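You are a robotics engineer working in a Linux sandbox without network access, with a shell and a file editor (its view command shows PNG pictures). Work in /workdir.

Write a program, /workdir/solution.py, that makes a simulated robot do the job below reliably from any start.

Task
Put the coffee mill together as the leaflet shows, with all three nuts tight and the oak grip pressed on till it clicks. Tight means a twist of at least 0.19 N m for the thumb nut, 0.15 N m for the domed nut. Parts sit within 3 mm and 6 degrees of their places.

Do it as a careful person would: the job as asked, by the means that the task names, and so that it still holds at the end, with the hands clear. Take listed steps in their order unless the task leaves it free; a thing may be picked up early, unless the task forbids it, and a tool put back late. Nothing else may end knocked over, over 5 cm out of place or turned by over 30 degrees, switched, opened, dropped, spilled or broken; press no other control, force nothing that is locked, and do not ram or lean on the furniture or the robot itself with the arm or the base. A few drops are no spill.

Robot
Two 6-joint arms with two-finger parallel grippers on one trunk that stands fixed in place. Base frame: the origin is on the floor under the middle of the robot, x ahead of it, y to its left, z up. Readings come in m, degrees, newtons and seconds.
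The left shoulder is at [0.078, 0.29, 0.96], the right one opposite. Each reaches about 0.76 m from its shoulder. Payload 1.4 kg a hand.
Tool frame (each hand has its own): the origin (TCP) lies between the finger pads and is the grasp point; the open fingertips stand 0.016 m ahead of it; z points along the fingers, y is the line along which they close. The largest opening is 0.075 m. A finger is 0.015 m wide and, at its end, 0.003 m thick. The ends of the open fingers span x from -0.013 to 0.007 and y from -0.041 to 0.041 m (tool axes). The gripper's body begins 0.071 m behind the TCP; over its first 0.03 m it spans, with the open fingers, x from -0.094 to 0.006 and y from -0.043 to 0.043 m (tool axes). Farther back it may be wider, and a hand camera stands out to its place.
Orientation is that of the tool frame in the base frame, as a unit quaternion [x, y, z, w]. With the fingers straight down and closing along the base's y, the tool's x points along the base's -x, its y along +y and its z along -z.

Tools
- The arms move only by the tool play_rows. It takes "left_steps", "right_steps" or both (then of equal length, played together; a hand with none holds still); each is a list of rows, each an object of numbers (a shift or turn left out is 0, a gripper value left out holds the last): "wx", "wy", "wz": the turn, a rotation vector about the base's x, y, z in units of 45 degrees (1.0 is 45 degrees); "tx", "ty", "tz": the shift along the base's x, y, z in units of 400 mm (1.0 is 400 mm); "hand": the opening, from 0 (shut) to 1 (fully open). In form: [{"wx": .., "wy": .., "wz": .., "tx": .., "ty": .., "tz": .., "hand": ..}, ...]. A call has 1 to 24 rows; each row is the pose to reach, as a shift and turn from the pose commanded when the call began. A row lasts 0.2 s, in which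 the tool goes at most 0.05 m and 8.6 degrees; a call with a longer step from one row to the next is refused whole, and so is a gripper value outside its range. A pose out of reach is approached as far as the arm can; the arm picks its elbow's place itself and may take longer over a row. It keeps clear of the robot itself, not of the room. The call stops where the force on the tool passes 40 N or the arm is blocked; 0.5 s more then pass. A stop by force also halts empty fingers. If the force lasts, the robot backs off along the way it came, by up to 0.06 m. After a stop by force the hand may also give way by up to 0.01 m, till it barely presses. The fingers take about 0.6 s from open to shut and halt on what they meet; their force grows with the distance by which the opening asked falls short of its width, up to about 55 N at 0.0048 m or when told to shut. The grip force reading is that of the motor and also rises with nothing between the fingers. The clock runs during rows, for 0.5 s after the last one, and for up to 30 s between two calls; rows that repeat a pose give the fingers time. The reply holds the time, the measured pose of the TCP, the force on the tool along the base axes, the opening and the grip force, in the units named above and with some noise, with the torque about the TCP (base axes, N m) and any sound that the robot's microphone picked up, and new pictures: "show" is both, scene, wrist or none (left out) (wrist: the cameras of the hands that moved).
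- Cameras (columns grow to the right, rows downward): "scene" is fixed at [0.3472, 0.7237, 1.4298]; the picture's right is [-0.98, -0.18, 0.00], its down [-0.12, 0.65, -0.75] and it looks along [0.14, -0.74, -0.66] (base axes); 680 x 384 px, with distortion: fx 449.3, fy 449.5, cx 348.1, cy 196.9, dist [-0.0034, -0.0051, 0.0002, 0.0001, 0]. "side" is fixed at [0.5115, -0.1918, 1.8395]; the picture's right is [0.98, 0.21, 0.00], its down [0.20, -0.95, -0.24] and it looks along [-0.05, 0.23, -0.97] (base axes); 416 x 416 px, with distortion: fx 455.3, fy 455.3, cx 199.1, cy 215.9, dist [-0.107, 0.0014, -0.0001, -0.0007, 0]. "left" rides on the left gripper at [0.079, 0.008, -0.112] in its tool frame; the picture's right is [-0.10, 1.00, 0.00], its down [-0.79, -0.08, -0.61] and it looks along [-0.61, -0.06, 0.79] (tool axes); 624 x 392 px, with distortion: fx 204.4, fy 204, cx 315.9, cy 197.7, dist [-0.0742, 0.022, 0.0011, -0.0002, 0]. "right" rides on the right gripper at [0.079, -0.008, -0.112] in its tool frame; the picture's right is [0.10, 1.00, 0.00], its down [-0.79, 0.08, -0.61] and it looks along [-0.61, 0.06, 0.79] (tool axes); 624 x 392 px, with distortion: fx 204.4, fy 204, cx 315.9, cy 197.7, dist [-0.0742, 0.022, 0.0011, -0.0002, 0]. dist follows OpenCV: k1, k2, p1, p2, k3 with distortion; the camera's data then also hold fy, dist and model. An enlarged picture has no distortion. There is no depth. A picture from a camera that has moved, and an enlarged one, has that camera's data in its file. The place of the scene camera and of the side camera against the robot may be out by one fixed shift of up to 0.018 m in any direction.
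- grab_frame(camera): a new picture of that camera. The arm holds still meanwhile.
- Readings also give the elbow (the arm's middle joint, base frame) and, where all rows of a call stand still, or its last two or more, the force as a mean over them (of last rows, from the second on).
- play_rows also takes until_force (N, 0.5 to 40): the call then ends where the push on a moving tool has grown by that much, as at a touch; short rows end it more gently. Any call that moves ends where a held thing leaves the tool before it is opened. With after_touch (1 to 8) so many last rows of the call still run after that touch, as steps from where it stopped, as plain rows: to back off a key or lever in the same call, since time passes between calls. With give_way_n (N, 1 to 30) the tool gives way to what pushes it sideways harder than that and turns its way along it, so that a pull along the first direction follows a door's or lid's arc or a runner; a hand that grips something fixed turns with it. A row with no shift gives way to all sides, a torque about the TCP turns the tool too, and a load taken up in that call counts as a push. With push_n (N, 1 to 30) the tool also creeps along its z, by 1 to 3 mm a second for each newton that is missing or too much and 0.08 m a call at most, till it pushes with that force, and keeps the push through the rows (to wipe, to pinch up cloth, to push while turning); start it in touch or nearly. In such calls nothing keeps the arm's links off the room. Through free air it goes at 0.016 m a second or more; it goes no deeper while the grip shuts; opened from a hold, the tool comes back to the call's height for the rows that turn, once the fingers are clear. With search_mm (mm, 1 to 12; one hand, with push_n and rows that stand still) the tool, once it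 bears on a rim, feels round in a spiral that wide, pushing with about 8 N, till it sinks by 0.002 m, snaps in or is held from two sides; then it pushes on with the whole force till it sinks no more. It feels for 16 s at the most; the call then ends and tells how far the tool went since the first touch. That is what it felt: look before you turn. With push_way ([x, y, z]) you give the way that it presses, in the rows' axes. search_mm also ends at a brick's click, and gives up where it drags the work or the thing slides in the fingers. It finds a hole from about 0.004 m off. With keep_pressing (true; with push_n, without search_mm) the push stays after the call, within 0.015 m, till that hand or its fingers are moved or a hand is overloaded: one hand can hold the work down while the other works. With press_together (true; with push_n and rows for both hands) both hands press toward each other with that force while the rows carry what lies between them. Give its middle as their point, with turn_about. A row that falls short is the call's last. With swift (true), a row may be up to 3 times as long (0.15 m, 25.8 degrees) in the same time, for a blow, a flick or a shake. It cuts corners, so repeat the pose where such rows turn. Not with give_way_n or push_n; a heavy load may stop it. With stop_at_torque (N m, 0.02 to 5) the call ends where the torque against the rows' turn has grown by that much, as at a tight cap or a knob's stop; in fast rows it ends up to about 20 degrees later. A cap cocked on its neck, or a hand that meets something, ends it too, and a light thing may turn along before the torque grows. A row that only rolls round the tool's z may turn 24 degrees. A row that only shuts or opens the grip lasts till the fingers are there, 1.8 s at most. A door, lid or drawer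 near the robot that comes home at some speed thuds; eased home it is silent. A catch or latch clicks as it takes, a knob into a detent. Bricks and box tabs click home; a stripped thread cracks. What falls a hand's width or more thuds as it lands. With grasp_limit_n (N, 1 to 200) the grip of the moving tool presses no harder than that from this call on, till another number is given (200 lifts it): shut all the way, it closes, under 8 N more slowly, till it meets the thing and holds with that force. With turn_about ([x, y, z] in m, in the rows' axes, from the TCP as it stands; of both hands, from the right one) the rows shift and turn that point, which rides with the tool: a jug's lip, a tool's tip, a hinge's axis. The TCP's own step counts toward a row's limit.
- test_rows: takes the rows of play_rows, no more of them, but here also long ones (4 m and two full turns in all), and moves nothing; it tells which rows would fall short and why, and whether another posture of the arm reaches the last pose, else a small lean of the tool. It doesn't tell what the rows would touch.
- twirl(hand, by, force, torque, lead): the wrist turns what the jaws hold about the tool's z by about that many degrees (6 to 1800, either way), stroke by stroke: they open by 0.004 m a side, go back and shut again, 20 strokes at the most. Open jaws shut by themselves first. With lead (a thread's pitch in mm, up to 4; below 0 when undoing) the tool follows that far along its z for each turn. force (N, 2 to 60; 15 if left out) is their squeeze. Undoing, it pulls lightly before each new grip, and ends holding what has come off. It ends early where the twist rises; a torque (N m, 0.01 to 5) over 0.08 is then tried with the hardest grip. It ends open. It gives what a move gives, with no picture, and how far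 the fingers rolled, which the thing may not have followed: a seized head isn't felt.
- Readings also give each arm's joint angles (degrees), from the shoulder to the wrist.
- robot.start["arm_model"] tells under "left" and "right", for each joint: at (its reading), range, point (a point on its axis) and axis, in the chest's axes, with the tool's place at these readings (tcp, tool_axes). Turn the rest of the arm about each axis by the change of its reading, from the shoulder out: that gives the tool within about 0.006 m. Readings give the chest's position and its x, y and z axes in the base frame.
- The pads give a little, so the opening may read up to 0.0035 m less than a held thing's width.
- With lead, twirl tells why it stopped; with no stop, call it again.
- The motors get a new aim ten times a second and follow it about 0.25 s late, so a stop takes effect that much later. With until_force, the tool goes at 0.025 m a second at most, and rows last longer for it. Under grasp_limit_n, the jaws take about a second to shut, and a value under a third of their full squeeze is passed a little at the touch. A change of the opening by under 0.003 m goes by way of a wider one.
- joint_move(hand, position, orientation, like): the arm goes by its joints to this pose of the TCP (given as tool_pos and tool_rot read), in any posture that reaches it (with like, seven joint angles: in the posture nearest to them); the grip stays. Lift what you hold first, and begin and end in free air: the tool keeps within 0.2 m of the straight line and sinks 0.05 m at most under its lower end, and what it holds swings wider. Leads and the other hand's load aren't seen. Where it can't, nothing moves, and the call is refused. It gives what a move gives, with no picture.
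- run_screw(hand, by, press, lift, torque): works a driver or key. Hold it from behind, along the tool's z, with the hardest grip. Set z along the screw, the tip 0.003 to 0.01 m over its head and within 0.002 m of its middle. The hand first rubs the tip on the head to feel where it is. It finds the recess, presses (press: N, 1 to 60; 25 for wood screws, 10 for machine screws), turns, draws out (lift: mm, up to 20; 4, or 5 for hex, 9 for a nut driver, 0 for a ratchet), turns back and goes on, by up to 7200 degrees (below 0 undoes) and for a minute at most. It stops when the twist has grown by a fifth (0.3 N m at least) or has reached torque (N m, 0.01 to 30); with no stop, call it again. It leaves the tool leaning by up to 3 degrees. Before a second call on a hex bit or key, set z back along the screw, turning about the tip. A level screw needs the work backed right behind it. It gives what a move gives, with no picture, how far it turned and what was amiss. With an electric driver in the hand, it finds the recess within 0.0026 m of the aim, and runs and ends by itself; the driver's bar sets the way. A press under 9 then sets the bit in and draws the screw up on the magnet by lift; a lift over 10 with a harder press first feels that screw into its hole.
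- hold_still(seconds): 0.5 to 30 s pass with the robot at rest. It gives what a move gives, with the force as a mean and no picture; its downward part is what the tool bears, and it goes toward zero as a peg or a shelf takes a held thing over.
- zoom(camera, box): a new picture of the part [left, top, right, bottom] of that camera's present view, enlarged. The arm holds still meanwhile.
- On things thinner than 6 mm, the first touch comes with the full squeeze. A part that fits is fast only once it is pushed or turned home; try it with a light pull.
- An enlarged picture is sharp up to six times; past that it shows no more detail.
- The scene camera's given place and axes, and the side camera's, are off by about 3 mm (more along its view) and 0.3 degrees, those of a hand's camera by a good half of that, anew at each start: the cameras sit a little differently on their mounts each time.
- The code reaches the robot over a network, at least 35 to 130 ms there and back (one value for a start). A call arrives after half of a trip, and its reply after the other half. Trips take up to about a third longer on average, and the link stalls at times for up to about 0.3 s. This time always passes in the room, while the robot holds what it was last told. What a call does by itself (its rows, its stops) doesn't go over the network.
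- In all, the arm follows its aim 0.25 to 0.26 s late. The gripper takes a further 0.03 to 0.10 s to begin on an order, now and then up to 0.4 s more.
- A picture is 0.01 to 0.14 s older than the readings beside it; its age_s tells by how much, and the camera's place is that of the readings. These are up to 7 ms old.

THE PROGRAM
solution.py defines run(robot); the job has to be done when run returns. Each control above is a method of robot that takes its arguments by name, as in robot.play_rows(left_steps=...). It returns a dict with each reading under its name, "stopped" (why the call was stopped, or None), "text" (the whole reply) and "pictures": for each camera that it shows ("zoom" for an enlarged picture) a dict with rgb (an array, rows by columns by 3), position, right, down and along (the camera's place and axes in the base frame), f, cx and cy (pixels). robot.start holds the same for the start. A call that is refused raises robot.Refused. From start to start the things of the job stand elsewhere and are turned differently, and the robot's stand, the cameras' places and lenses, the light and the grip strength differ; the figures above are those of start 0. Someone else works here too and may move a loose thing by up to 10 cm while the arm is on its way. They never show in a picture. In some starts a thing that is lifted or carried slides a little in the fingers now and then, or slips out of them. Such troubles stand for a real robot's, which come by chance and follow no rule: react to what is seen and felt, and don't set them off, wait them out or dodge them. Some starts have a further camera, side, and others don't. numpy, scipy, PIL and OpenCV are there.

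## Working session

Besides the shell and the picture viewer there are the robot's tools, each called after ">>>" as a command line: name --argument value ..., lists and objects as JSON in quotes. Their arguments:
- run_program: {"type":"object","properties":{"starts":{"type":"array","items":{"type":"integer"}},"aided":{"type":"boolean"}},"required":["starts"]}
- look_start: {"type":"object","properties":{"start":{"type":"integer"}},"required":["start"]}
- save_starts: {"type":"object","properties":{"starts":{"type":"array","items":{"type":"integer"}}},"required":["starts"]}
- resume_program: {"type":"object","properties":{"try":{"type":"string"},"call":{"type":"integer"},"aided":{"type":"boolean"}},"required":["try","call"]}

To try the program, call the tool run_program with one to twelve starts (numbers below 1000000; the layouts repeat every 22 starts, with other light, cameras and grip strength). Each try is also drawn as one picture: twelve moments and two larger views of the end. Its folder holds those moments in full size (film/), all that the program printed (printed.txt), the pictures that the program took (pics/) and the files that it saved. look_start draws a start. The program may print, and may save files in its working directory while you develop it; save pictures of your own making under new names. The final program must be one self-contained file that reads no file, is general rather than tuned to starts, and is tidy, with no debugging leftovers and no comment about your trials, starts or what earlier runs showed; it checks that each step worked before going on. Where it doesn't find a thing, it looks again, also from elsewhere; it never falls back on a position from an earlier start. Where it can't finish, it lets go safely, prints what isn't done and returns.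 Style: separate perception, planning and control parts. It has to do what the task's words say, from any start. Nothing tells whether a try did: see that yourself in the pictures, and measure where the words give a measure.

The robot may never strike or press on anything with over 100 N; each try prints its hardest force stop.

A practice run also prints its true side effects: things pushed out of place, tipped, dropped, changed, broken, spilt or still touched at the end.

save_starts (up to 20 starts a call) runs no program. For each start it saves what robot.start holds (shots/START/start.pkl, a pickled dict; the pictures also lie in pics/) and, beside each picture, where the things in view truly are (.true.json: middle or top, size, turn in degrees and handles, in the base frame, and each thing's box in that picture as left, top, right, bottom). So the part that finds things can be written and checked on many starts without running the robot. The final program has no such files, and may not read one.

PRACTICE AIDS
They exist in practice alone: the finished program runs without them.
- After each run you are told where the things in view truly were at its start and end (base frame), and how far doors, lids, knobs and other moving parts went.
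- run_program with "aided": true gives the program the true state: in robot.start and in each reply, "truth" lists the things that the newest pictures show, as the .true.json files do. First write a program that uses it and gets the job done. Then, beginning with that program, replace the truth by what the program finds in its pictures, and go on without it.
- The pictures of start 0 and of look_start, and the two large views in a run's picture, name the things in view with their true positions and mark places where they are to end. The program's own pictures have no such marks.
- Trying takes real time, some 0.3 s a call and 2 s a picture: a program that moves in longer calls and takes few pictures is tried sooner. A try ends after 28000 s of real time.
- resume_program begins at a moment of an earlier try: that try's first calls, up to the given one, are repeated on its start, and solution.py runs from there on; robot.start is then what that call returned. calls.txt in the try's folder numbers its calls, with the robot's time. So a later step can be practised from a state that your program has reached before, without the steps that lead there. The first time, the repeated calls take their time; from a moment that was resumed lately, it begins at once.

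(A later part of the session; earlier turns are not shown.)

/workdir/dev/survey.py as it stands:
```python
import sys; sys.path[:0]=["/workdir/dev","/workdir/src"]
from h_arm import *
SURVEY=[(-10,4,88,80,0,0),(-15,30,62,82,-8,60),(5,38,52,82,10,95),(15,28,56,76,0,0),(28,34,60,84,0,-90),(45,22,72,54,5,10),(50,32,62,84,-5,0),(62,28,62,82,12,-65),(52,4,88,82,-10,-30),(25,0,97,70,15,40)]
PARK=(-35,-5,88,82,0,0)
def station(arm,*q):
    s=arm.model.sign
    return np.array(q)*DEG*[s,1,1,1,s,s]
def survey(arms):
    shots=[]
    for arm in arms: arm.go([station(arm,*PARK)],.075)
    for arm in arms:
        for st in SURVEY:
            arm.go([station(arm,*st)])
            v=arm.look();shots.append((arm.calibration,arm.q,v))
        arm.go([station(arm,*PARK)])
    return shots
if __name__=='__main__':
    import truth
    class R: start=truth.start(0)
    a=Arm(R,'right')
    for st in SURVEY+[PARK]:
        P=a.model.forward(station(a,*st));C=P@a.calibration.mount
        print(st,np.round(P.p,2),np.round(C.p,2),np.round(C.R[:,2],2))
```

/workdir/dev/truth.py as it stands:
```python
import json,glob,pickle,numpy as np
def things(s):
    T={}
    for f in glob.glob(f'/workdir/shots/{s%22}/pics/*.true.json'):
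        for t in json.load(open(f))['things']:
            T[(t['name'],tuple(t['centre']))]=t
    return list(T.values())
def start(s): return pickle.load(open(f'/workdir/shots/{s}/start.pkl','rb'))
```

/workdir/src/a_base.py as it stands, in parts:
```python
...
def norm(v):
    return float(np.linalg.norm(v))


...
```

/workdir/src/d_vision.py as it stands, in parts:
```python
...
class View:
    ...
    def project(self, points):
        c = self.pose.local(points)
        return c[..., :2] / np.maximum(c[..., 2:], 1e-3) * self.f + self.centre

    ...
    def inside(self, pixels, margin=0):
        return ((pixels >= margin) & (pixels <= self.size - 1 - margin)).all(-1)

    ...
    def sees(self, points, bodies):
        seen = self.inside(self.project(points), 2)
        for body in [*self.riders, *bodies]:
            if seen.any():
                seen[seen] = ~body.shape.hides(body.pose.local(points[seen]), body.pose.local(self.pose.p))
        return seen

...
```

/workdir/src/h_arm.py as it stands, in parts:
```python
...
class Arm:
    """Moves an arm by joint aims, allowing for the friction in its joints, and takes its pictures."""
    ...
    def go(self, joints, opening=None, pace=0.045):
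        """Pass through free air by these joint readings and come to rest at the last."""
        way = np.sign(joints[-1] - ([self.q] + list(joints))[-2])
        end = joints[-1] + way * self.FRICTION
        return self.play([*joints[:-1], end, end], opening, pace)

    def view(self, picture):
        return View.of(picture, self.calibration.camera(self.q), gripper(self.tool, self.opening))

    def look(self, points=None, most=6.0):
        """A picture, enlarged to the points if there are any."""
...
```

>>> run_program --starts '[132,133,134,135,136,137,138,139,140,141,142]'

```text
start 132: the program crashed; ended at 7 s after 4 calls; force stops 0; side effects: none; picture: runs/012_start132/film.png
truly, at the start (base frame, m): mill box middle [0.532, 0.122, 0.816], turned -94.0 degrees; grounds drawer middle [0.43, 0.301, 0.763], turned -89.0 degrees; ring burr middle [0.348, 0.128, 0.75], turned 162.0 degrees; burr spindle middle [0.637, -0.083, 0.82], turned -84.0 degrees; copper hopper middle [0.642, 0.331, 0.76], turned -80.0 degrees; iron bridge middle [0.546, -0.095, 0.748], turned -93.0 degrees; coil spring middle [0.411, -0.045, 0.748], turned 158.0 degrees; grind wheel middle [0.656, 0.038, 0.746], turned 3.0 degrees; nylon collar middle [0.5, -0.194, 0.745], turned -66.0 degrees; iron crank middle [0.406, 0.14, 0.757], turned -91.0 degrees; long brass spacer middle [0.565, 0.007, 0.761], turned -93.0 degrees; long brass spacer middle [0.445, -0.212, 0.761], turned -110.0 degrees; domed nut middle [0.448, -0.108, 0.751], turned 55.0 degrees; oak grip middle [0.678, 0.219, 0.758], turned 115.0 degrees; thumb nut middle [0.403, 0.04, 0.746], turned -15.0 degrees; thumb nut middle [0.448, -0.16, 0.746], turned 114.0 degrees
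truly, at the end (base frame, m): mill box middle [0.532, 0.122, 0.816], turned -94.0 degrees; grounds drawer middle [0.43, 0.301, 0.763], turned -89.0 degrees; ring burr middle [0.348, 0.128, 0.75], turned 162.0 degrees; burr spindle middle [0.637, -0.083, 0.82], turned -84.0 degrees; copper hopper middle [0.642, 0.331, 0.76], turned -80.0 degrees; iron bridge middle [0.546, -0.095, 0.748], turned -93.0 degrees; coil spring middle [0.411, -0.045, 0.748], turned 158.0 degrees; grind wheel middle [0.656, 0.038, 0.746], turned 3.0 degrees; nylon collar middle [0.5, -0.194, 0.745], turned -66.0 degrees; iron crank middle [0.406, 0.14, 0.757], turned -91.0 degrees; long brass spacer middle [0.565, 0.007, 0.761], turned -93.0 degrees; long brass spacer middle [0.445, -0.212, 0.761], turned -110.0 degrees; domed nut middle [0.448, -0.108, 0.751], turned 55.0 degrees; oak grip middle [0.678, 0.219, 0.758], turned 115.0 degrees; thumb nut middle [0.403, 0.04, 0.746], turned -15.0 degrees; thumb nut middle [0.448, -0.16, 0.746], turned 114.0 degrees
Traceback (most recent call last):
  File "solution.py", line 11, in run
    vs=[arm.look()]+[arm.view(robot.zoom(camera=arm.side,box=b)['pictures']['zoom']) for b in([32,50,312,226],[312,50,592,226])]
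        ~~~~~~~~^^
  File "/workdir/src/h_arm.py", line 73, in look
    self.read(reply)
    ~~~~~~~~~^^^^^^^
  File "/workdir/src/h_arm.py", line 24, in read
    self.q = self.model.joints(reply)
             ~~~~~~~~~~~~~~~~~^^^^^^^
  File "/workdir/src/a_base.py", line 175, in joints
    q = self.from_reading(reply[self.side + "_joint angles"])
                          ~~~~~^^^^^^^^^^^^^^^^^^^^^^^^^^^^^
KeyError: 'left_joint angles'

start 133: the program crashed; ended at 6 s after 4 calls; force stops 0; side effects: none; picture: runs/012_start133/film.png
truly, at the start (base frame, m): mill box middle [0.545, 0.177, 0.816], turned 95.0 degrees; grounds drawer middle [0.364, 0.328, 0.763], turned -96.0 degrees; ring burr middle [0.625, 0.383, 0.75], turned 53.0 degrees; burr spindle middle [0.557, -0.035, 0.82], turned -90.0 degrees; copper hopper middle [0.545, 0.494, 0.76], turned 82.0 degrees; iron bridge middle [0.437, -0.099, 0.748], turned 164.0 degrees; coil spring middle [0.387, 0.067, 0.748], turned 21.0 degrees; grind wheel middle [0.454, 0.034, 0.746], turned 109.0 degrees; nylon collar middle [0.616, -0.133, 0.745], turned -7.0 degrees; iron crank middle [0.317, -0.038, 0.757], turned -77.0 degrees; long brass spacer middle [0.444, -0.031, 0.761], turned -116.0 degrees; long brass spacer middle [0.418, -0.171, 0.761], turned -166.0 degrees; domed nut middle [0.414, 0.122, 0.751], turned -86.0 degrees; oak grip middle [0.486, 0.314, 0.758], turned -7.0 degrees; thumb nut middle [0.655, 0.011, 0.746], turned 113.0 degrees; thumb nut middle [0.497, -0.16, 0.746], turned 103.0 degrees
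truly, at the end (base frame, m): mill box middle [0.545, 0.177, 0.816], turned 95.0 degrees; grounds drawer middle [0.364, 0.328, 0.763], turned -96.0 degrees; ring burr middle [0.625, 0.383, 0.75], turned 53.0 degrees; burr spindle middle [0.557, -0.035, 0.82], turned -90.0 degrees; copper hopper middle [0.545, 0.494, 0.76], turned 82.0 degrees; iron bridge middle [0.437, -0.099, 0.748], turned 164.0 degrees; coil spring middle [0.387, 0.067, 0.748], turned 21.0 degrees; grind wheel middle [0.454, 0.034, 0.746], turned 109.0 degrees; nylon collar middle [0.616, -0.133, 0.745], turned -7.0 degrees; iron crank middle [0.317, -0.038, 0.757], turned -77.0 degrees; long brass spacer middle [0.444, -0.031, 0.761], turned -116.0 degrees; long brass spacer middle [0.418, -0.171, 0.761], turned -166.0 degrees; domed nut middle [0.414, 0.122, 0.751], turned -86.0 degrees; oak grip middle [0.486, 0.314, 0.758], turned -7.0 degrees; thumb nut middle [0.655, 0.011, 0.746], turned 113.0 degrees; thumb nut middle [0.497, -0.16, 0.746], turned 103.0 degrees
Traceback (most recent call last):
  File "solution.py", line 11, in run
    vs=[arm.look()]+[arm.view(robot.zoom(camera=arm.side,box=b)['pictures']['zoom']) for b in([32,50,312,226],[312,50,592,226])]
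        ~~~~~~~~^^
  File "/workdir/src/h_arm.py", line 73, in look
    self.read(reply)
    ~~~~~~~~~^^^^^^^
  File "/workdir/src/h_arm.py", line 24, in read
    self.q = self.model.joints(reply)
             ~~~~~~~~~~~~~~~~~^^^^^^^
  File "/workdir/src/a_base.py", line 175, in joints
    q = self.from_reading(reply[self.side + "_joint angles"])
                          ~~~~~^^^^^^^^^^^^^^^^^^^^^^^^^^^^^
KeyError: 'left_joint angles'

start 134: the program crashed; ended at 7 s after 4 calls; force stops 0; side effects: none; picture: runs/012_start134/film.png
truly, at the start (base frame, m): mill box middle [0.488, 0.045, 0.816], turned 11.0 degrees; grounds drawer middle [0.372, 0.254, 0.763], turned -114.0 degrees; ring burr middle [0.608, 0.208, 0.75], turned -26.0 degrees; burr spindle middle [0.516, -0.135, 0.82], turned -82.0 degrees; copper hopper middle [0.582, 0.372, 0.76], turned 131.0 degrees; iron bridge middle [0.704, -0.171, 0.748], turned -98.0 degrees; coil spring middle [0.319, 0.125, 0.748], turned 36.0 degrees; grind wheel middle [0.435, -0.193, 0.746], turned -73.0 degrees; nylon collar middle [0.367, -0.141, 0.745], turned -56.0 degrees; iron crank middle [0.332, -0.016, 0.757], turned 0.0 degrees; long brass spacer middle [0.697, 0.005, 0.761], turned 121.0 degrees; long brass spacer middle [0.356, -0.114, 0.761], turned -162.0 degrees; domed nut middle [0.348, -0.061, 0.751], turned -23.0 degrees; oak grip middle [0.494, 0.209, 0.758], turned -57.0 degrees; thumb nut middle [0.372, -0.227, 0.746], turned 133.0 degrees; thumb nut middle [0.438, -0.114, 0.746], turned 89.0 degrees
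truly, at the end (base frame, m): mill box middle [0.488, 0.045, 0.816], turned 11.0 degrees; grounds drawer middle [0.372, 0.254, 0.763], turned -114.0 degrees; ring burr middle [0.608, 0.208, 0.75], turned -26.0 degrees; burr spindle middle [0.516, -0.135, 0.82], turned -82.0 degrees; copper hopper middle [0.582, 0.372, 0.76], turned 131.0 degrees; iron bridge middle [0.704, -0.171, 0.748], turned -98.0 degrees; coil spring middle [0.319, 0.125, 0.748], turned 36.0 degrees; grind wheel middle [0.435, -0.193, 0.746], turned -73.0 degrees; nylon collar middle [0.367, -0.141, 0.745], turned -56.0 degrees; iron crank middle [0.332, -0.016, 0.757], turned 0.0 degrees; long brass spacer middle [0.697, 0.005, 0.761], turned 121.0 degrees; long brass spacer middle [0.356, -0.114, 0.761], turned -162.0 degrees; domed nut middle [0.348, -0.061, 0.751], turned -23.0 degrees; oak grip middle [0.494, 0.209, 0.758], turned -57.0 degrees; thumb nut middle [0.372, -0.227, 0.746], turned 133.0 degrees; thumb nut middle [0.438, -0.114, 0.746], turned 89.0 degrees
Traceback (most recent call last):
  File "solution.py", line 11, in run
    vs=[arm.look()]+[arm.view(robot.zoom(camera=arm.side,box=b)['pictures']['zoom']) for b in([32,50,312,226],[312,50,592,226])]
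        ~~~~~~~~^^
  File "/workdir/src/h_arm.py", line 73, in look
    self.read(reply)
    ~~~~~~~~~^^^^^^^
  File "/workdir/src/h_arm.py", line 24, in read
    self.q = self.model.joints(reply)
             ~~~~~~~~~~~~~~~~~^^^^^^^
  File "/workdir/src/a_base.py", line 175, in joints
    q = self.from_reading(reply[self.side + "_joint angles"])
                          ~~~~~^^^^^^^^^^^^^^^^^^^^^^^^^^^^^
KeyError: 'left_joint angles'

start 135: the program crashed; ended at 6 s after 4 calls; force stops 0; side effects: none; picture: runs/012_start135/film.png
truly, at the start (base frame, m): mill box middle [0.386, 0.197, 0.816], turned -50.0 degrees; grounds drawer middle [0.222, 0.277, 0.763], turned -42.0 degrees; ring burr middle [0.456, 0.366, 0.75], turned -115.0 degrees; burr spindle middle [0.594, 0.206, 0.82], turned -49.0 degrees; copper hopper middle [0.326, 0.496, 0.76], turned -123.0 degrees; iron bridge middle [0.782, 0.161, 0.748], turned 42.0 degrees; coil spring middle [0.356, 0.364, 0.748], turned -61.0 degrees; grind wheel middle [0.43, 0.019, 0.746], turned -128.0 degrees; nylon collar middle [0.568, -0.064, 0.745], turned -171.0 degrees; iron crank middle [0.514, -0.024, 0.757], turned 27.0 degrees; long brass spacer middle [0.569, 0.074, 0.761], turned 174.0 degrees; long brass spacer middle [0.633, 0.106, 0.761], turned -109.0 degrees; domed nut middle [0.264, 0.07, 0.751], turned -67.0 degrees; oak grip middle [0.517, 0.125, 0.758], turned 27.0 degrees; thumb nut middle [0.461, 0.105, 0.746], turned 27.0 degrees; thumb nut middle [0.586, 0.294, 0.746], turned 67.0 degrees
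truly, at the end (base frame, m): mill box middle [0.386, 0.197, 0.816], turned -50.0 degrees; grounds drawer middle [0.222, 0.277, 0.763], turned -42.0 degrees; ring burr middle [0.456, 0.366, 0.75], turned -115.0 degrees; burr spindle middle [0.594, 0.206, 0.82], turned -49.0 degrees; copper hopper middle [0.326, 0.496, 0.76], turned -123.0 degrees; iron bridge middle [0.782, 0.161, 0.748], turned 42.0 degrees; coil spring middle [0.356, 0.364, 0.748], turned -61.0 degrees; grind wheel middle [0.43, 0.019, 0.746], turned -128.0 degrees; nylon collar middle [0.568, -0.064, 0.745], turned -171.0 degrees; iron crank middle [0.514, -0.024, 0.757], turned 27.0 degrees; long brass spacer middle [0.569, 0.074, 0.761], turned 174.0 degrees; long brass spacer middle [0.633, 0.106, 0.761], turned -109.0 degrees; domed nut middle [0.264, 0.07, 0.751], turned -67.0 degrees; oak grip middle [0.517, 0.125, 0.758], turned 27.0 degrees; thumb nut middle [0.461, 0.105, 0.746], turned 27.0 degrees; thumb nut middle [0.586, 0.294, 0.746], turned 67.0 degrees
Traceback (most recent call last):
  File "solution.py", line 11, in run
    vs=[arm.look()]+[arm.view(robot.zoom(camera=arm.side,box=b)['pictures']['zoom']) for b in([32,50,312,226],[312,50,592,226])]
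        ~~~~~~~~^^
  File "/workdir/src/h_arm.py", line 73, in look
    self.read(reply)
    ~~~~~~~~~^^^^^^^
  File "/workdir/src/h_arm.py", line 24, in read
    self.q = self.model.joints(reply)
             ~~~~~~~~~~~~~~~~~^^^^^^^
  File "/workdir/src/a_base.py", line 175, in joints
    q = self.from_reading(reply[self.side + "_joint angles"])
                          ~~~~~^^^^^^^^^^^^^^^^^^^^^^^^^^^^^
KeyError: 'left_joint angles'

start 136: the program crashed; ended at 6 s after 4 calls; force stops 0; side effects: none; picture: runs/012_start136/film.png
truly, at the start (base frame, m): mill box middle [0.451, 0.144, 0.816], turned -89.0 degrees; grounds drawer middle [0.352, 0.293, 0.763], turned -87.0 degrees; ring burr middle [0.587, 0.241, 0.75], turned 130.0 degrees; burr spindle middle [0.584, 0.059, 0.82], turned -94.0 degrees; copper hopper middle [0.52, 0.394, 0.76], turned 71.0 degrees; iron bridge middle [0.5, -0.168, 0.748], turned -150.0 degrees; coil spring middle [0.337, -0.068, 0.748], turned -129.0 degrees; grind wheel middle [0.349, 0.017, 0.746], turned 73.0 degrees; nylon collar middle [0.289, -0.09, 0.745], turned -78.0 degrees; iron crank middle [0.51, -0.051, 0.757], turned -106.0 degrees; long brass spacer middle [0.443, 0.024, 0.761], turned 150.0 degrees; long brass spacer middle [0.644, 0.099, 0.761], turned 75.0 degrees; domed nut middle [0.43, -0.065, 0.751], turned -6.0 degrees; oak grip middle [0.628, 0.343, 0.758], turned 112.0 degrees; thumb nut middle [0.763, 0.058, 0.746], turned 154.0 degrees; thumb nut middle [0.658, -0.04, 0.746], turned 150.0 degrees
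truly, at the end (base frame, m): mill box middle [0.451, 0.144, 0.816], turned -89.0 degrees; grounds drawer middle [0.352, 0.293, 0.763], turned -87.0 degrees; ring burr middle [0.587, 0.241, 0.75], turned 130.0 degrees; burr spindle middle [0.584, 0.059, 0.82], turned -94.0 degrees; copper hopper middle [0.52, 0.394, 0.76], turned 71.0 degrees; iron bridge middle [0.5, -0.168, 0.748], turned -150.0 degrees; coil spring middle [0.337, -0.068, 0.748], turned -129.0 degrees; grind wheel middle [0.349, 0.017, 0.746], turned 73.0 degrees; nylon collar middle [0.289, -0.09, 0.745], turned -78.0 degrees; iron crank middle [0.51, -0.051, 0.757], turned -106.0 degrees; long brass spacer middle [0.443, 0.024, 0.761], turned 150.0 degrees; long brass spacer middle [0.644, 0.099, 0.761], turned 75.0 degrees; domed nut middle [0.43, -0.065, 0.751], turned -6.0 degrees; oak grip middle [0.628, 0.343, 0.758], turned 112.0 degrees; thumb nut middle [0.763, 0.058, 0.746], turned 154.0 degrees; thumb nut middle [0.658, -0.04, 0.746], turned 150.0 degrees
Traceback (most recent call last):
  File "solution.py", line 11, in run
    vs=[arm.look()]+[arm.view(robot.zoom(camera=arm.side,box=b)['pictures']['zoom']) for b in([32,50,312,226],[312,50,592,226])]
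        ~~~~~~~~^^
  File "/workdir/src/h_arm.py", line 73, in look
    self.read(reply)
    ~~~~~~~~~^^^^^^^
  File "/workdir/src/h_arm.py", line 24, in read
    self.q = self.model.joints(reply)
             ~~~~~~~~~~~~~~~~~^^^^^^^
  File "/workdir/src/a_base.py", line 175, in joints
    q = self.from_reading(reply[self.side + "_joint angles"])
                          ~~~~~^^^^^^^^^^^^^^^^^^^^^^^^^^^^^
KeyError: 'left_joint angles'

start 137: the program crashed; ended at 6 s after 4 calls; force stops 0; side effects: none; picture: runs/012_start137/film.png
truly, at the start (base frame, m): mill box middle [0.479, 0.268, 0.816], turned 136.0 degrees; grounds drawer middle [0.235, 0.313, 0.763], turned -50.0 degrees; ring burr middle [0.201, 0.135, 0.75], turned -157.0 degrees; burr spindle middle [0.592, 0.158, 0.82], turned -53.0 degrees; copper hopper middle [0.284, 0.488, 0.76], turned -44.0 degrees; iron bridge middle [0.714, -0.045, 0.748], turned 77.0 degrees; coil spring middle [0.463, 0.121, 0.748], turned 150.0 degrees; grind wheel middle [0.32, 0.223, 0.746], turned 99.0 degrees; nylon collar middle [0.745, 0.235, 0.745], turned 51.0 degrees; iron crank middle [0.388, 0.411, 0.757], turned 60.0 degrees; long brass spacer middle [0.706, 0.185, 0.761], turned -137.0 degrees; long brass spacer middle [0.388, 0.004, 0.761], turned 52.0 degrees; domed nut middle [0.526, 0.005, 0.751], turned 176.0 degrees; oak grip middle [0.406, 0.178, 0.758], turned 125.0 degrees; thumb nut middle [0.445, -0.076, 0.746], turned -22.0 degrees; thumb nut middle [0.489, -0.047, 0.746], turned 162.0 degrees
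truly, at the end (base frame, m): mill box middle [0.479, 0.268, 0.816], turned 136.0 degrees; grounds drawer middle [0.235, 0.313, 0.763], turned -50.0 degrees; ring burr middle [0.201, 0.135, 0.75], turned -157.0 degrees; burr spindle middle [0.592, 0.158, 0.82], turned -53.0 degrees; copper hopper middle [0.284, 0.488, 0.76], turned -44.0 degrees; iron bridge middle [0.714, -0.045, 0.748], turned 77.0 degrees; coil spring middle [0.463, 0.121, 0.748], turned 150.0 degrees; grind wheel middle [0.32, 0.223, 0.746], turned 99.0 degrees; nylon collar middle [0.745, 0.235, 0.745], turned 51.0 degrees; iron crank middle [0.388, 0.411, 0.757], turned 60.0 degrees; long brass spacer middle [0.706, 0.185, 0.761], turned -137.0 degrees; long brass spacer middle [0.388, 0.004, 0.761], turned 52.0 degrees; domed nut middle [0.526, 0.005, 0.751], turned 176.0 degrees; oak grip middle [0.406, 0.178, 0.758], turned 125.0 degrees; thumb nut middle [0.445, -0.076, 0.746], turned -22.0 degrees; thumb nut middle [0.489, -0.047, 0.746], turned 162.0 degrees
Traceback (most recent call last):
  File "solution.py", line 11, in run
    vs=[arm.look()]+[arm.view(robot.zoom(camera=arm.side,box=b)['pictures']['zoom']) for b in([32,50,312,226],[312,50,592,226])]
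        ~~~~~~~~^^
  File "/workdir/src/h_arm.py", line 73, in look
    self.read(reply)
    ~~~~~~~~~^^^^^^^
  File "/workdir/src/h_arm.py", line 24, in read
    self.q = self.model.joints(reply)
             ~~~~~~~~~~~~~~~~~^^^^^^^
  File "/workdir/src/a_base.py", line 175, in joints
    q = self.from_reading(reply[self.side + "_joint angles"])
                          ~~~~~^^^^^^^^^^^^^^^^^^^^^^^^^^^^^
KeyError: 'left_joint angles'

start 138: the program crashed; ended at 7 s after 4 calls; force stops 0; side effects: none; picture: runs/012_start138/film.png
truly, at the start (base frame, m): mill box middle [0.494, 0.085, 0.816], turned -41.0 degrees; grounds drawer middle [0.276, 0.138, 0.763], turned -21.0 degrees; ring burr middle [0.496, 0.265, 0.75], turned -124.0 degrees; burr spindle middle [0.629, 0.007, 0.82], turned -23.0 degrees; copper hopper middle [0.375, 0.296, 0.76], turned -138.0 degrees; iron bridge middle [0.589, -0.207, 0.748], turned 31.0 degrees; coil spring middle [0.594, -0.096, 0.748], turned 79.0 degrees; grind wheel middle [0.503, -0.121, 0.746], turned -144.0 degrees; nylon collar middle [0.703, 0.078, 0.745], turned 115.0 degrees; iron crank middle [0.371, -0.068, 0.757], turned 166.0 degrees; long brass spacer middle [0.423, -0.001, 0.761], turned -173.0 degrees; long brass spacer middle [0.391, 0.037, 0.761], turned 168.0 degrees; domed nut middle [0.655, 0.17, 0.751], turned -17.0 degrees; oak grip middle [0.44, 0.208, 0.758], turned -24.0 degrees; thumb nut middle [0.294, -0.023, 0.746], turned -47.0 degrees; thumb nut middle [0.335, 0.017, 0.746], turned 4.0 degrees
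truly, at the end (base frame, m): mill box middle [0.494, 0.085, 0.816], turned -41.0 degrees; grounds drawer middle [0.276, 0.138, 0.763], turned -21.0 degrees; ring burr middle [0.496, 0.265, 0.75], turned -124.0 degrees; burr spindle middle [0.629, 0.007, 0.82], turned -23.0 degrees; copper hopper middle [0.375, 0.296, 0.76], turned -138.0 degrees; iron bridge middle [0.589, -0.207, 0.748], turned 31.0 degrees; coil spring middle [0.594, -0.096, 0.748], turned 79.0 degrees; grind wheel middle [0.503, -0.121, 0.746], turned -144.0 degrees; nylon collar middle [0.703, 0.078, 0.745], turned 115.0 degrees; iron crank middle [0.371, -0.068, 0.757], turned 166.0 degrees; long brass spacer middle [0.423, -0.001, 0.761], turned -173.0 degrees; long brass spacer middle [0.391, 0.037, 0.761], turned 168.0 degrees; domed nut middle [0.655, 0.17, 0.751], turned -17.0 degrees; oak grip middle [0.44, 0.208, 0.758], turned -24.0 degrees; thumb nut middle [0.294, -0.023, 0.746], turned -47.0 degrees; thumb nut middle [0.335, 0.017, 0.746], turned 4.0 degrees
Traceback (most recent call last):
  File "solution.py", line 11, in run
    vs=[arm.look()]+[arm.view(robot.zoom(camera=arm.side,box=b)['pictures']['zoom']) for b in([32,50,312,226],[312,50,592,226])]
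        ~~~~~~~~^^
  File "/workdir/src/h_arm.py", line 73, in look
    self.read(reply)
    ~~~~~~~~~^^^^^^^
  File "/workdir/src/h_arm.py", line 24, in read
    self.q = self.model.joints(reply)
             ~~~~~~~~~~~~~~~~~^^^^^^^
  File "/workdir/src/a_base.py", line 175, in joints
    q = self.from_reading(reply[self.side + "_joint angles"])
                          ~~~~~^^^^^^^^^^^^^^^^^^^^^^^^^^^^^
KeyError: 'left_joint angles'

start 139: the program crashed; ended at 6 s after 4 calls; force stops 0; side effects: none; picture: runs/012_start139/film.png
truly, at the start (base frame, m): mill box middle [0.505, -0.213, 0.816], turned -89.0 degrees; grounds drawer middle [0.323, 0.012, 0.763], turned -89.0 degrees; ring burr middle [0.526, -0.043, 0.75], turned -173.0 degrees; burr spindle middle [0.511, -0.35, 0.82], turned -90.0 degrees; copper hopper middle [0.602, 0.11, 0.76], turned -5.0 degrees; iron bridge middle [0.393, -0.382, 0.748], turned -87.0 degrees; coil spring middle [0.243, -0.361, 0.748], turned -124.0 degrees; grind wheel middle [0.323, -0.397, 0.746], turned 138.0 degrees; nylon collar middle [0.311, -0.325, 0.745], turned 101.0 degrees; iron crank middle [0.351, -0.188, 0.757], turned 133.0 degrees; long brass spacer middle [0.231, -0.278, 0.761], turned -75.0 degrees; long brass spacer middle [0.243, -0.456, 0.761], turned -164.0 degrees; domed nut middle [0.515, -0.52, 0.751], turned -163.0 degrees; oak grip middle [0.626, -0.062, 0.758], turned 0.0 degrees; thumb nut middle [0.343, -0.459, 0.746], turned -121.0 degrees; thumb nut middle [0.588, -0.368, 0.746], turned -140.0 degrees
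truly, at the end (base frame, m): mill box middle [0.505, -0.213, 0.816], turned -89.0 degrees; grounds drawer middle [0.323, 0.012, 0.763], turned -89.0 degrees; ring burr middle [0.526, -0.043, 0.75], turned -173.0 degrees; burr spindle middle [0.511, -0.35, 0.82], turned -90.0 degrees; copper hopper middle [0.602, 0.11, 0.76], turned -5.0 degrees; iron bridge middle [0.393, -0.382, 0.748], turned -87.0 degrees; coil spring middle [0.243, -0.361, 0.748], turned -124.0 degrees; grind wheel middle [0.323, -0.397, 0.746], turned 138.0 degrees; nylon collar middle [0.311, -0.325, 0.745], turned 101.0 degrees; iron crank middle [0.351, -0.188, 0.757], turned 133.0 degrees; long brass spacer middle [0.231, -0.278, 0.761], turned -75.0 degrees; long brass spacer middle [0.243, -0.456, 0.761], turned -164.0 degrees; domed nut middle [0.515, -0.52, 0.751], turned -163.0 degrees; oak grip middle [0.626, -0.062, 0.758], turned 0.0 degrees; thumb nut middle [0.343, -0.459, 0.746], turned -121.0 degrees; thumb nut middle [0.588, -0.368, 0.746], turned -140.0 degrees
Traceback (most recent call last):
  File "solution.py", line 11, in run
    vs=[arm.look()]+[arm.view(robot.zoom(camera=arm.side,box=b)['pictures']['zoom']) for b in([32,50,312,226],[312,50,592,226])]
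        ~~~~~~~~^^
  File "/workdir/src/h_arm.py", line 73, in look
    self.read(reply)
    ~~~~~~~~~^^^^^^^
  File "/workdir/src/h_arm.py", line 24, in read
    self.q = self.model.joints(reply)
             ~~~~~~~~~~~~~~~~~^^^^^^^
  File "/workdir/src/a_base.py", line 175, in joints
    q = self.from_reading(reply[self.side + "_joint angles"])
                          ~~~~~^^^^^^^^^^^^^^^^^^^^^^^^^^^^^
KeyError: 'left_joint angles'

start 140: the program crashed; ended at 6 s after 4 calls; force stops 0; side effects: none; picture: runs/012_start140/film.png
truly, at the start (base frame, m): mill box middle [0.507, 0.06, 0.816], turned -90.0 degrees; grounds drawer middle [0.396, 0.28, 0.763], turned -100.0 degrees; ring burr middle [0.475, -0.071, 0.75], turned -79.0 degrees; burr spindle middle [0.569, -0.09, 0.82], turned -90.0 degrees; copper hopper middle [0.561, 0.359, 0.76], turned 31.0 degrees; iron bridge middle [0.338, -0.044, 0.748], turned -127.0 degrees; coil spring middle [0.552, 0.191, 0.748], turned 174.0 degrees; grind wheel middle [0.731, -0.2, 0.746], turned 15.0 degrees; nylon collar middle [0.684, -0.047, 0.745], turned 89.0 degrees; iron crank middle [0.32, 0.086, 0.757], turned -154.0 degrees; long brass spacer middle [0.524, -0.127, 0.761], turned 103.0 degrees; long brass spacer middle [0.277, -0.262, 0.761], turned -68.0 degrees; domed nut middle [0.661, -0.127, 0.751], turned -179.0 degrees; oak grip middle [0.632, -0.017, 0.758], turned -113.0 degrees; thumb nut middle [0.484, -0.193, 0.746], turned -170.0 degrees; thumb nut middle [0.351, -0.2, 0.746], turned -82.0 degrees
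truly, at the end (base frame, m): mill box middle [0.507, 0.06, 0.816], turned -90.0 degrees; grounds drawer middle [0.396, 0.28, 0.763], turned -100.0 degrees; ring burr middle [0.475, -0.071, 0.75], turned -79.0 degrees; burr spindle middle [0.569, -0.09, 0.82], turned -90.0 degrees; copper hopper middle [0.561, 0.359, 0.76], turned 31.0 degrees; iron bridge middle [0.338, -0.044, 0.748], turned -127.0 degrees; coil spring middle [0.552, 0.191, 0.748], turned 174.0 degrees; grind wheel middle [0.731, -0.2, 0.746], turned 15.0 degrees; nylon collar middle [0.684, -0.047, 0.745], turned 89.0 degrees; iron crank middle [0.32, 0.086, 0.757], turned -154.0 degrees; long brass spacer middle [0.524, -0.127, 0.761], turned 103.0 degrees; long brass spacer middle [0.277, -0.262, 0.761], turned -68.0 degrees; domed nut middle [0.661, -0.127, 0.751], turned -179.0 degrees; oak grip middle [0.632, -0.017, 0.758], turned -113.0 degrees; thumb nut middle [0.484, -0.193, 0.746], turned -170.0 degrees; thumb nut middle [0.351, -0.2, 0.746], turned -82.0 degrees
Traceback (most recent call last):
  File "solution.py", line 11, in run
    vs=[arm.look()]+[arm.view(robot.zoom(camera=arm.side,box=b)['pictures']['zoom']) for b in([32,50,312,226],[312,50,592,226])]
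        ~~~~~~~~^^
  File "/workdir/src/h_arm.py", line 73, in look
    self.read(reply)
    ~~~~~~~~~^^^^^^^
  File "/workdir/src/h_arm.py", line 24, in read
    self.q = self.model.joints(reply)
             ~~~~~~~~~~~~~~~~~^^^^^^^
  File "/workdir/src/a_base.py", line 175, in joints
    q = self.from_reading(reply[self.side + "_joint angles"])
                          ~~~~~^^^^^^^^^^^^^^^^^^^^^^^^^^^^^
KeyError: 'left_joint angles'

start 141: the program crashed; ended at 6 s after 4 calls; force stops 0; side effects: none; picture: runs/012_start141/film.png
truly, at the start (base frame, m): mill box middle [0.51, 0.056, 0.816], turned -86.0 degrees; grounds drawer middle [0.362, 0.229, 0.763], turned -107.0 degrees; ring burr middle [0.644, 0.082, 0.75], turned -155.0 degrees; burr spindle middle [0.592, -0.086, 0.82], turned -77.0 degrees; copper hopper middle [0.56, 0.36, 0.76], turned 144.0 degrees; iron bridge middle [0.325, -0.132, 0.748], turned 48.0 degrees; coil spring middle [0.651, 0.155, 0.748], turned 25.0 degrees; grind wheel middle [0.507, -0.073, 0.746], turned 174.0 degrees; nylon collar middle [0.426, -0.179, 0.745], turned -126.0 degrees; iron crank middle [0.359, 0.11, 0.757], turned 29.0 degrees; long brass spacer middle [0.503, -0.09, 0.773], turned -85.0 degrees; long brass spacer middle [0.412, -0.13, 0.761], turned 169.0 degrees; domed nut middle [0.522, -0.199, 0.751], turned 80.0 degrees; oak grip middle [0.391, 0.04, 0.758], turned 90.0 degrees; thumb nut middle [0.493, 0.195, 0.746], turned -146.0 degrees; thumb nut middle [0.32, 0.033, 0.746], turned -54.0 degrees
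truly, at the end (base frame, m): mill box middle [0.51, 0.056, 0.816], turned -86.0 degrees; grounds drawer middle [0.362, 0.229, 0.763], turned -107.0 degrees; ring burr middle [0.644, 0.082, 0.75], turned -155.0 degrees; burr spindle middle [0.592, -0.086, 0.82], turned -77.0 degrees; copper hopper middle [0.56, 0.36, 0.76], turned 144.0 degrees; iron bridge middle [0.325, -0.132, 0.748], turned 48.0 degrees; coil spring middle [0.651, 0.155, 0.748], turned 25.0 degrees; grind wheel middle [0.507, -0.073, 0.746], turned 174.0 degrees; nylon collar middle [0.426, -0.179, 0.745], turned -126.0 degrees; iron crank middle [0.359, 0.11, 0.757], turned 29.0 degrees; long brass spacer middle [0.503, -0.09, 0.773], turned -85.0 degrees; long brass spacer middle [0.412, -0.13, 0.761], turned 169.0 degrees; domed nut middle [0.522, -0.199, 0.751], turned 80.0 degrees; oak grip middle [0.391, 0.04, 0.758], turned 90.0 degrees; thumb nut middle [0.493, 0.195, 0.746], turned -146.0 degrees; thumb nut middle [0.32, 0.033, 0.746], turned -54.0 degrees
Traceback (most recent call last):
  File "solution.py", line 11, in run
    vs=[arm.look()]+[arm.view(robot.zoom(camera=arm.side,box=b)['pictures']['zoom']) for b in([32,50,312,226],[312,50,592,226])]
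        ~~~~~~~~^^
  File "/workdir/src/h_arm.py", line 73, in look
    self.read(reply)
    ~~~~~~~~~^^^^^^^
  File "/workdir/src/h_arm.py", line 24, in read
    self.q = self.model.joints(reply)
             ~~~~~~~~~~~~~~~~~^^^^^^^
  File "/workdir/src/a_base.py", line 175, in joints
    q = self.from_reading(reply[self.side + "_joint angles"])
                          ~~~~~^^^^^^^^^^^^^^^^^^^^^^^^^^^^^
KeyError: 'left_joint angles'

start 142: the program crashed; ended at 7 s after 4 calls; force stops 0; side effects: none; picture: runs/012_start142/film.png
truly, at the start (base frame, m): mill box middle [0.497, 0.045, 0.816], turned -98.0 degrees; grounds drawer middle [0.362, 0.264, 0.763], turned -83.0 degrees; ring burr middle [0.545, 0.354, 0.75], turned -95.0 degrees; burr spindle middle [0.572, -0.09, 0.82], turned -92.0 degrees; copper hopper middle [0.528, 0.207, 0.76], turned -56.0 degrees; iron bridge middle [0.404, -0.137, 0.748], turned -87.0 degrees; coil spring middle [0.343, -0.003, 0.748], turned 59.0 degrees; grind wheel middle [0.65, -0.157, 0.746], turned 130.0 degrees; nylon collar middle [0.68, -0.252, 0.745], turned -174.0 degrees; iron crank middle [0.35, 0.091, 0.757], turned 136.0 degrees; long brass spacer middle [0.67, -0.202, 0.747], turned 27.0 degrees; long brass spacer middle [0.313, -0.253, 0.761], turned 152.0 degrees; domed nut middle [0.356, -0.152, 0.751], turned 159.0 degrees; oak grip middle [0.656, 0.088, 0.758], turned -33.0 degrees; thumb nut middle [0.325, -0.065, 0.746], turned 102.0 degrees; thumb nut middle [0.654, -0.06, 0.746], turned -53.0 degrees
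truly, at the end (base frame, m): mill box middle [0.497, 0.045, 0.816], turned -98.0 degrees; grounds drawer middle [0.362, 0.264, 0.763], turned -83.0 degrees; ring burr middle [0.545, 0.354, 0.75], turned -95.0 degrees; burr spindle middle [0.572, -0.09, 0.82], turned -92.0 degrees; copper hopper middle [0.528, 0.207, 0.76], turned -56.0 degrees; iron bridge middle [0.404, -0.137, 0.748], turned -87.0 degrees; coil spring middle [0.343, -0.003, 0.748], turned 59.0 degrees; grind wheel middle [0.65, -0.157, 0.746], turned 130.0 degrees; nylon collar middle [0.68, -0.252, 0.745], turned -174.0 degrees; iron crank middle [0.35, 0.091, 0.757], turned 136.0 degrees; long brass spacer middle [0.67, -0.202, 0.747], turned 27.0 degrees; long brass spacer middle [0.313, -0.253, 0.761], turned 152.0 degrees; domed nut middle [0.356, -0.152, 0.751], turned 159.0 degrees; oak grip middle [0.656, 0.088, 0.758], turned -33.0 degrees; thumb nut middle [0.325, -0.065, 0.746], turned 102.0 degrees; thumb nut middle [0.654, -0.06, 0.746], turned -53.0 degrees
Traceback (most recent call last):
  File "solution.py", line 11, in run
    vs=[arm.look()]+[arm.view(robot.zoom(camera=arm.side,box=b)['pictures']['zoom']) for b in([32,50,312,226],[312,50,592,226])]
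        ~~~~~~~~^^
  File "/workdir/src/h_arm.py", line 73, in look
    self.read(reply)
    ~~~~~~~~~^^^^^^^
  File "/workdir/src/h_arm.py", line 24, in read
    self.q = self.model.joints(reply)
             ~~~~~~~~~~~~~~~~~^^^^^^^
  File "/workdir/src/a_base.py", line 175, in joints
    q = self.from_reading(reply[self.side + "_joint angles"])
                          ~~~~~^^^^^^^^^^^^^^^^^^^^^^^^^^^^^
KeyError: 'left_joint angles'
```

```bash
cd /workdir; python3 - <<'EOF'
import sys; sys.path[:0]=['/workdir/dev']
from truth import *
for s in range(22):
    for t in things(s):
        if t['tilt']>1 or (abs(t['foot_top_z'][0]-.74)>.0015 and t['name']!='burr spindle') or (t['name']=='burr spindle' and abs(t['foot_top_z'][0]-.747)>.0015): print(s,t['name'],t['centre'],t['tilt'],t['foot_top_z'],t['size'])
EOF
sed -i '/reply = self.robot.grab_frame(camera=self.side)/{n;d}' src/h_arm.py; grep -n -A3 "grab_frame" src/h_arm.py
```

```text
9 long brass spacer [0.503, -0.09, 0.773] 0 [0.752, 0.794] [0.015, 0.014, 0.042]
10 long brass spacer [0.67, -0.201, 0.747] 90 [0.737, 0.757] [0.015, 0.014, 0.042]
72:            reply = self.robot.grab_frame(camera=self.side)
73-            return self.view(reply["pictures"][self.side])
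74-        size = np.array(self.lens["rgb"].shape[1::-1])
75-        c = self.calibration.camera(self.q).local(points)
```

>>> run_program --starts '[141]'

```text
start 141: the program ran to its end; ended at 65 s after 84 calls; force stops 0; side effects: none; picture: runs/013_start141/film.png
truly, at the start (base frame, m): mill box middle [0.51, 0.056, 0.816], turned -86.0 degrees; grounds drawer middle [0.362, 0.229, 0.763], turned -107.0 degrees; ring burr middle [0.644, 0.082, 0.75], turned -155.0 degrees; burr spindle middle [0.592, -0.086, 0.82], turned -77.0 degrees; copper hopper middle [0.56, 0.36, 0.76], turned 144.0 degrees; iron bridge middle [0.325, -0.132, 0.748], turned 48.0 degrees; coil spring middle [0.651, 0.155, 0.748], turned 25.0 degrees; grind wheel middle [0.507, -0.073, 0.746], turned 174.0 degrees; nylon collar middle [0.426, -0.179, 0.745], turned -126.0 degrees; iron crank middle [0.359, 0.11, 0.757], turned 29.0 degrees; long brass spacer middle [0.503, -0.09, 0.773], turned -85.0 degrees; long brass spacer middle [0.412, -0.13, 0.761], turned 169.0 degrees; domed nut middle [0.522, -0.199, 0.751], turned 80.0 degrees; oak grip middle [0.391, 0.04, 0.758], turned 90.0 degrees; thumb nut middle [0.493, 0.195, 0.746], turned -146.0 degrees; thumb nut middle [0.32, 0.033, 0.746], turned -54.0 degrees
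truly, at the end (base frame, m): mill box middle [0.51, 0.056, 0.816], turned -86.0 degrees; grounds drawer middle [0.362, 0.229, 0.763], turned -107.0 degrees; ring burr middle [0.644, 0.082, 0.75], turned -155.0 degrees; burr spindle middle [0.592, -0.086, 0.82], turned -77.0 degrees; copper hopper middle [0.56, 0.36, 0.76], turned 144.0 degrees; iron bridge middle [0.325, -0.132, 0.748], turned 48.0 degrees; coil spring middle [0.651, 0.155, 0.748], turned 25.0 degrees; grind wheel middle [0.507, -0.073, 0.746], turned 174.0 degrees; nylon collar middle [0.426, -0.179, 0.745], turned -126.0 degrees; iron crank middle [0.359, 0.11, 0.757], turned 29.0 degrees; long brass spacer middle [0.503, -0.09, 0.773], turned -85.0 degrees; long brass spacer middle [0.412, -0.13, 0.761], turned 169.0 degrees; domed nut middle [0.522, -0.199, 0.751], turned 80.0 degrees; oak grip middle [0.391, 0.04, 0.758], turned 90.0 degrees; thumb nut middle [0.493, 0.195, 0.746], turned -146.0 degrees; thumb nut middle [0.32, 0.033, 0.746], turned -54.0 degrees
```

```bash
cd /workdir; cat > solution.py <<'EOF'
import sys; sys.path[:0]=['/workdir/dev','/workdir/src']
from survey import *
import pickle,truth,os
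def run(robot):
    arms=[Arm(robot,s) for s in SIDES];raw=[];close=[]
    T=truth.things(int(os.getcwd().split('start')[-1]))
    for arm in arms: arm.go([station(arm,*PARK)],.075)
    for arm in arms:
        for st in SURVEY:
            s=arm.go([station(arm,*st)])
            if s: print(s)
            vs=[arm.look()]+[arm.view(robot.zoom(camera=arm.side,box=b)['pictures']['zoom']) for b in([32,50,312,226],[312,50,592,226])]
            raw.append((arm.side,arm.q,[(v.rgb,v.f,v.centre) for v in vs]))
            v=vs[0];P=np.array([t['centre'] for t in T]);ok=v.sees(P,[])&v.inside(v.project(P),30)
            for i in sorted(np.flatnonzero(ok),key=lambda i:norm(P[i]-v.pose.p))[:8]:
                h=np.array(T[i]['size']).max()/2+.012
                z=arm.look(P[i]+h*np.r_[np.eye(3),-np.eye(3)]);close.append((len(raw)-1,i,z.rgb,z.f,z.centre))
        arm.go([station(arm,*PARK)])
    pickle.dump(dict(start=robot.start,raw=raw,close=close,T=T),open('survey.pkl','wb'))
EOF
```

```text
(no output)
```

>>> run_program --starts '[142,137,139]'

```text
start 142: the program ran to its end; ended at 86 s after 218 calls; force stops 0; side effects: none; picture: runs/014_start142/film.png
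truly, at the start (base frame, m): mill box middle [0.497, 0.045, 0.816], turned -98.0 degrees; grounds drawer middle [0.362, 0.264, 0.763], turned -83.0 degrees; ring burr middle [0.545, 0.354, 0.75], turned -95.0 degrees; burr spindle middle [0.572, -0.09, 0.82], turned -92.0 degrees; copper hopper middle [0.528, 0.207, 0.76], turned -56.0 degrees; iron bridge middle [0.404, -0.137, 0.748], turned -87.0 degrees; coil spring middle [0.343, -0.003, 0.748], turned 59.0 degrees; grind wheel middle [0.65, -0.157, 0.746], turned 130.0 degrees; nylon collar middle [0.68, -0.252, 0.745], turned -174.0 degrees; iron crank middle [0.35, 0.091, 0.757], turned 136.0 degrees; long brass spacer middle [0.67, -0.202, 0.747], turned 27.0 degrees; long brass spacer middle [0.313, -0.253, 0.761], turned 152.0 degrees; domed nut middle [0.356, -0.152, 0.751], turned 159.0 degrees; oak grip middle [0.656, 0.088, 0.758], turned -33.0 degrees; thumb nut middle [0.325, -0.065, 0.746], turned 102.0 degrees; thumb nut middle [0.654, -0.06, 0.746], turned -53.0 degrees
truly, at the end (base frame, m): mill box middle [0.497, 0.045, 0.816], turned -98.0 degrees; grounds drawer middle [0.362, 0.264, 0.763], turned -83.0 degrees; ring burr middle [0.545, 0.354, 0.75], turned -95.0 degrees; burr spindle middle [0.572, -0.09, 0.82], turned -92.0 degrees; copper hopper middle [0.528, 0.207, 0.76], turned -56.0 degrees; iron bridge middle [0.404, -0.137, 0.748], turned -87.0 degrees; coil spring middle [0.343, -0.003, 0.748], turned 59.0 degrees; grind wheel middle [0.65, -0.157, 0.746], turned 130.0 degrees; nylon collar middle [0.68, -0.252, 0.745], turned -174.0 degrees; iron crank middle [0.35, 0.091, 0.757], turned 136.0 degrees; long brass spacer middle [0.67, -0.202, 0.747], turned 27.0 degrees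; long brass spacer middle [0.313, -0.253, 0.761], turned 152.0 degrees; domed nut middle [0.356, -0.152, 0.751], turned 159.0 degrees; oak grip middle [0.656, 0.088, 0.758], turned -33.0 degrees; thumb nut middle [0.325, -0.065, 0.746], turned 102.0 degrees; thumb nut middle [0.654, -0.06, 0.746], turned -53.0 degrees

start 137: the program ran to its end; ended at 87 s after 216 calls; force stops 0; side effects: none; picture: runs/014_start137/film.png
truly, at the start (base frame, m): mill box middle [0.479, 0.268, 0.816], turned 136.0 degrees; grounds drawer middle [0.235, 0.313, 0.763], turned -50.0 degrees; ring burr middle [0.201, 0.135, 0.75], turned -157.0 degrees; burr spindle middle [0.592, 0.158, 0.82], turned -53.0 degrees; copper hopper middle [0.284, 0.488, 0.76], turned -44.0 degrees; iron bridge middle [0.714, -0.045, 0.748], turned 77.0 degrees; coil spring middle [0.463, 0.121, 0.748], turned 150.0 degrees; grind wheel middle [0.32, 0.223, 0.746], turned 99.0 degrees; nylon collar middle [0.745, 0.235, 0.745], turned 51.0 degrees; iron crank middle [0.388, 0.411, 0.757], turned 60.0 degrees; long brass spacer middle [0.706, 0.185, 0.761], turned -137.0 degrees; long brass spacer middle [0.388, 0.004, 0.761], turned 52.0 degrees; domed nut middle [0.526, 0.005, 0.751], turned 176.0 degrees; oak grip middle [0.406, 0.178, 0.758], turned 125.0 degrees; thumb nut middle [0.445, -0.076, 0.746], turned -22.0 degrees; thumb nut middle [0.489, -0.047, 0.746], turned 162.0 degrees
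truly, at the end (base frame, m): mill box middle [0.479, 0.268, 0.816], turned 136.0 degrees; grounds drawer middle [0.235, 0.313, 0.763], turned -50.0 degrees; ring burr middle [0.201, 0.135, 0.75], turned -157.0 degrees; burr spindle middle [0.592, 0.158, 0.82], turned -53.0 degrees; copper hopper middle [0.284, 0.488, 0.76], turned -44.0 degrees; iron bridge middle [0.714, -0.045, 0.748], turned 77.0 degrees; coil spring middle [0.463, 0.121, 0.748], turned 150.0 degrees; grind wheel middle [0.32, 0.223, 0.746], turned 99.0 degrees; nylon collar middle [0.745, 0.235, 0.745], turned 51.0 degrees; iron crank middle [0.388, 0.411, 0.757], turned 60.0 degrees; long brass spacer middle [0.706, 0.185, 0.761], turned -137.0 degrees; long brass spacer middle [0.388, 0.004, 0.761], turned 52.0 degrees; domed nut middle [0.526, 0.005, 0.751], turned 176.0 degrees; oak grip middle [0.406, 0.178, 0.758], turned 125.0 degrees; thumb nut middle [0.445, -0.076, 0.746], turned -22.0 degrees; thumb nut middle [0.489, -0.047, 0.746], turned 162.0 degrees

start 139: the program ran to its end; ended at 76 s after 193 calls; force stops 0; side effects: none; picture: runs/014_start139/film.png
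truly, at the start (base frame, m): mill box middle [0.505, -0.213, 0.816], turned -89.0 degrees; grounds drawer middle [0.323, 0.012, 0.763], turned -89.0 degrees; ring burr middle [0.526, -0.043, 0.75], turned -173.0 degrees; burr spindle middle [0.511, -0.35, 0.82], turned -90.0 degrees; copper hopper middle [0.602, 0.11, 0.76], turned -5.0 degrees; iron bridge middle [0.393, -0.382, 0.748], turned -87.0 degrees; coil spring middle [0.243, -0.361, 0.748], turned -124.0 degrees; grind wheel middle [0.323, -0.397, 0.746], turned 138.0 degrees; nylon collar middle [0.311, -0.325, 0.745], turned 101.0 degrees; iron crank middle [0.351, -0.188, 0.757], turned 133.0 degrees; long brass spacer middle [0.231, -0.278, 0.761], turned -75.0 degrees; long brass spacer middle [0.243, -0.456, 0.761], turned -164.0 degrees; domed nut middle [0.515, -0.52, 0.751], turned -163.0 degrees; oak grip middle [0.626, -0.062, 0.758], turned 0.0 degrees; thumb nut middle [0.343, -0.459, 0.746], turned -121.0 degrees; thumb nut middle [0.588, -0.368, 0.746], turned -140.0 degrees
truly, at the end (base frame, m): mill box middle [0.505, -0.213, 0.816], turned -89.0 degrees; grounds drawer middle [0.323, 0.012, 0.763], turned -89.0 degrees; ring burr middle [0.526, -0.043, 0.75], turned -173.0 degrees; burr spindle middle [0.511, -0.35, 0.82], turned -90.0 degrees; copper hopper middle [0.602, 0.11, 0.76], turned -5.0 degrees; iron bridge middle [0.393, -0.382, 0.748], turned -87.0 degrees; coil spring middle [0.243, -0.361, 0.748], turned -124.0 degrees; grind wheel middle [0.323, -0.397, 0.746], turned 138.0 degrees; nylon collar middle [0.311, -0.325, 0.745], turned 101.0 degrees; iron crank middle [0.351, -0.188, 0.757], turned 133.0 degrees; long brass spacer middle [0.231, -0.278, 0.761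], turned -75.0 degrees; long brass spacer middle [0.243, -0.456, 0.761], turned -164.0 degrees; domed nut middle [0.515, -0.52, 0.751], turned -163.0 degrees; oak grip middle [0.626, -0.062, 0.758], turned 0.0 degrees; thumb nut middle [0.343, -0.459, 0.746], turned -121.0 degrees; thumb nut middle [0.588, -0.368, 0.746], turned -140.0 degrees
```

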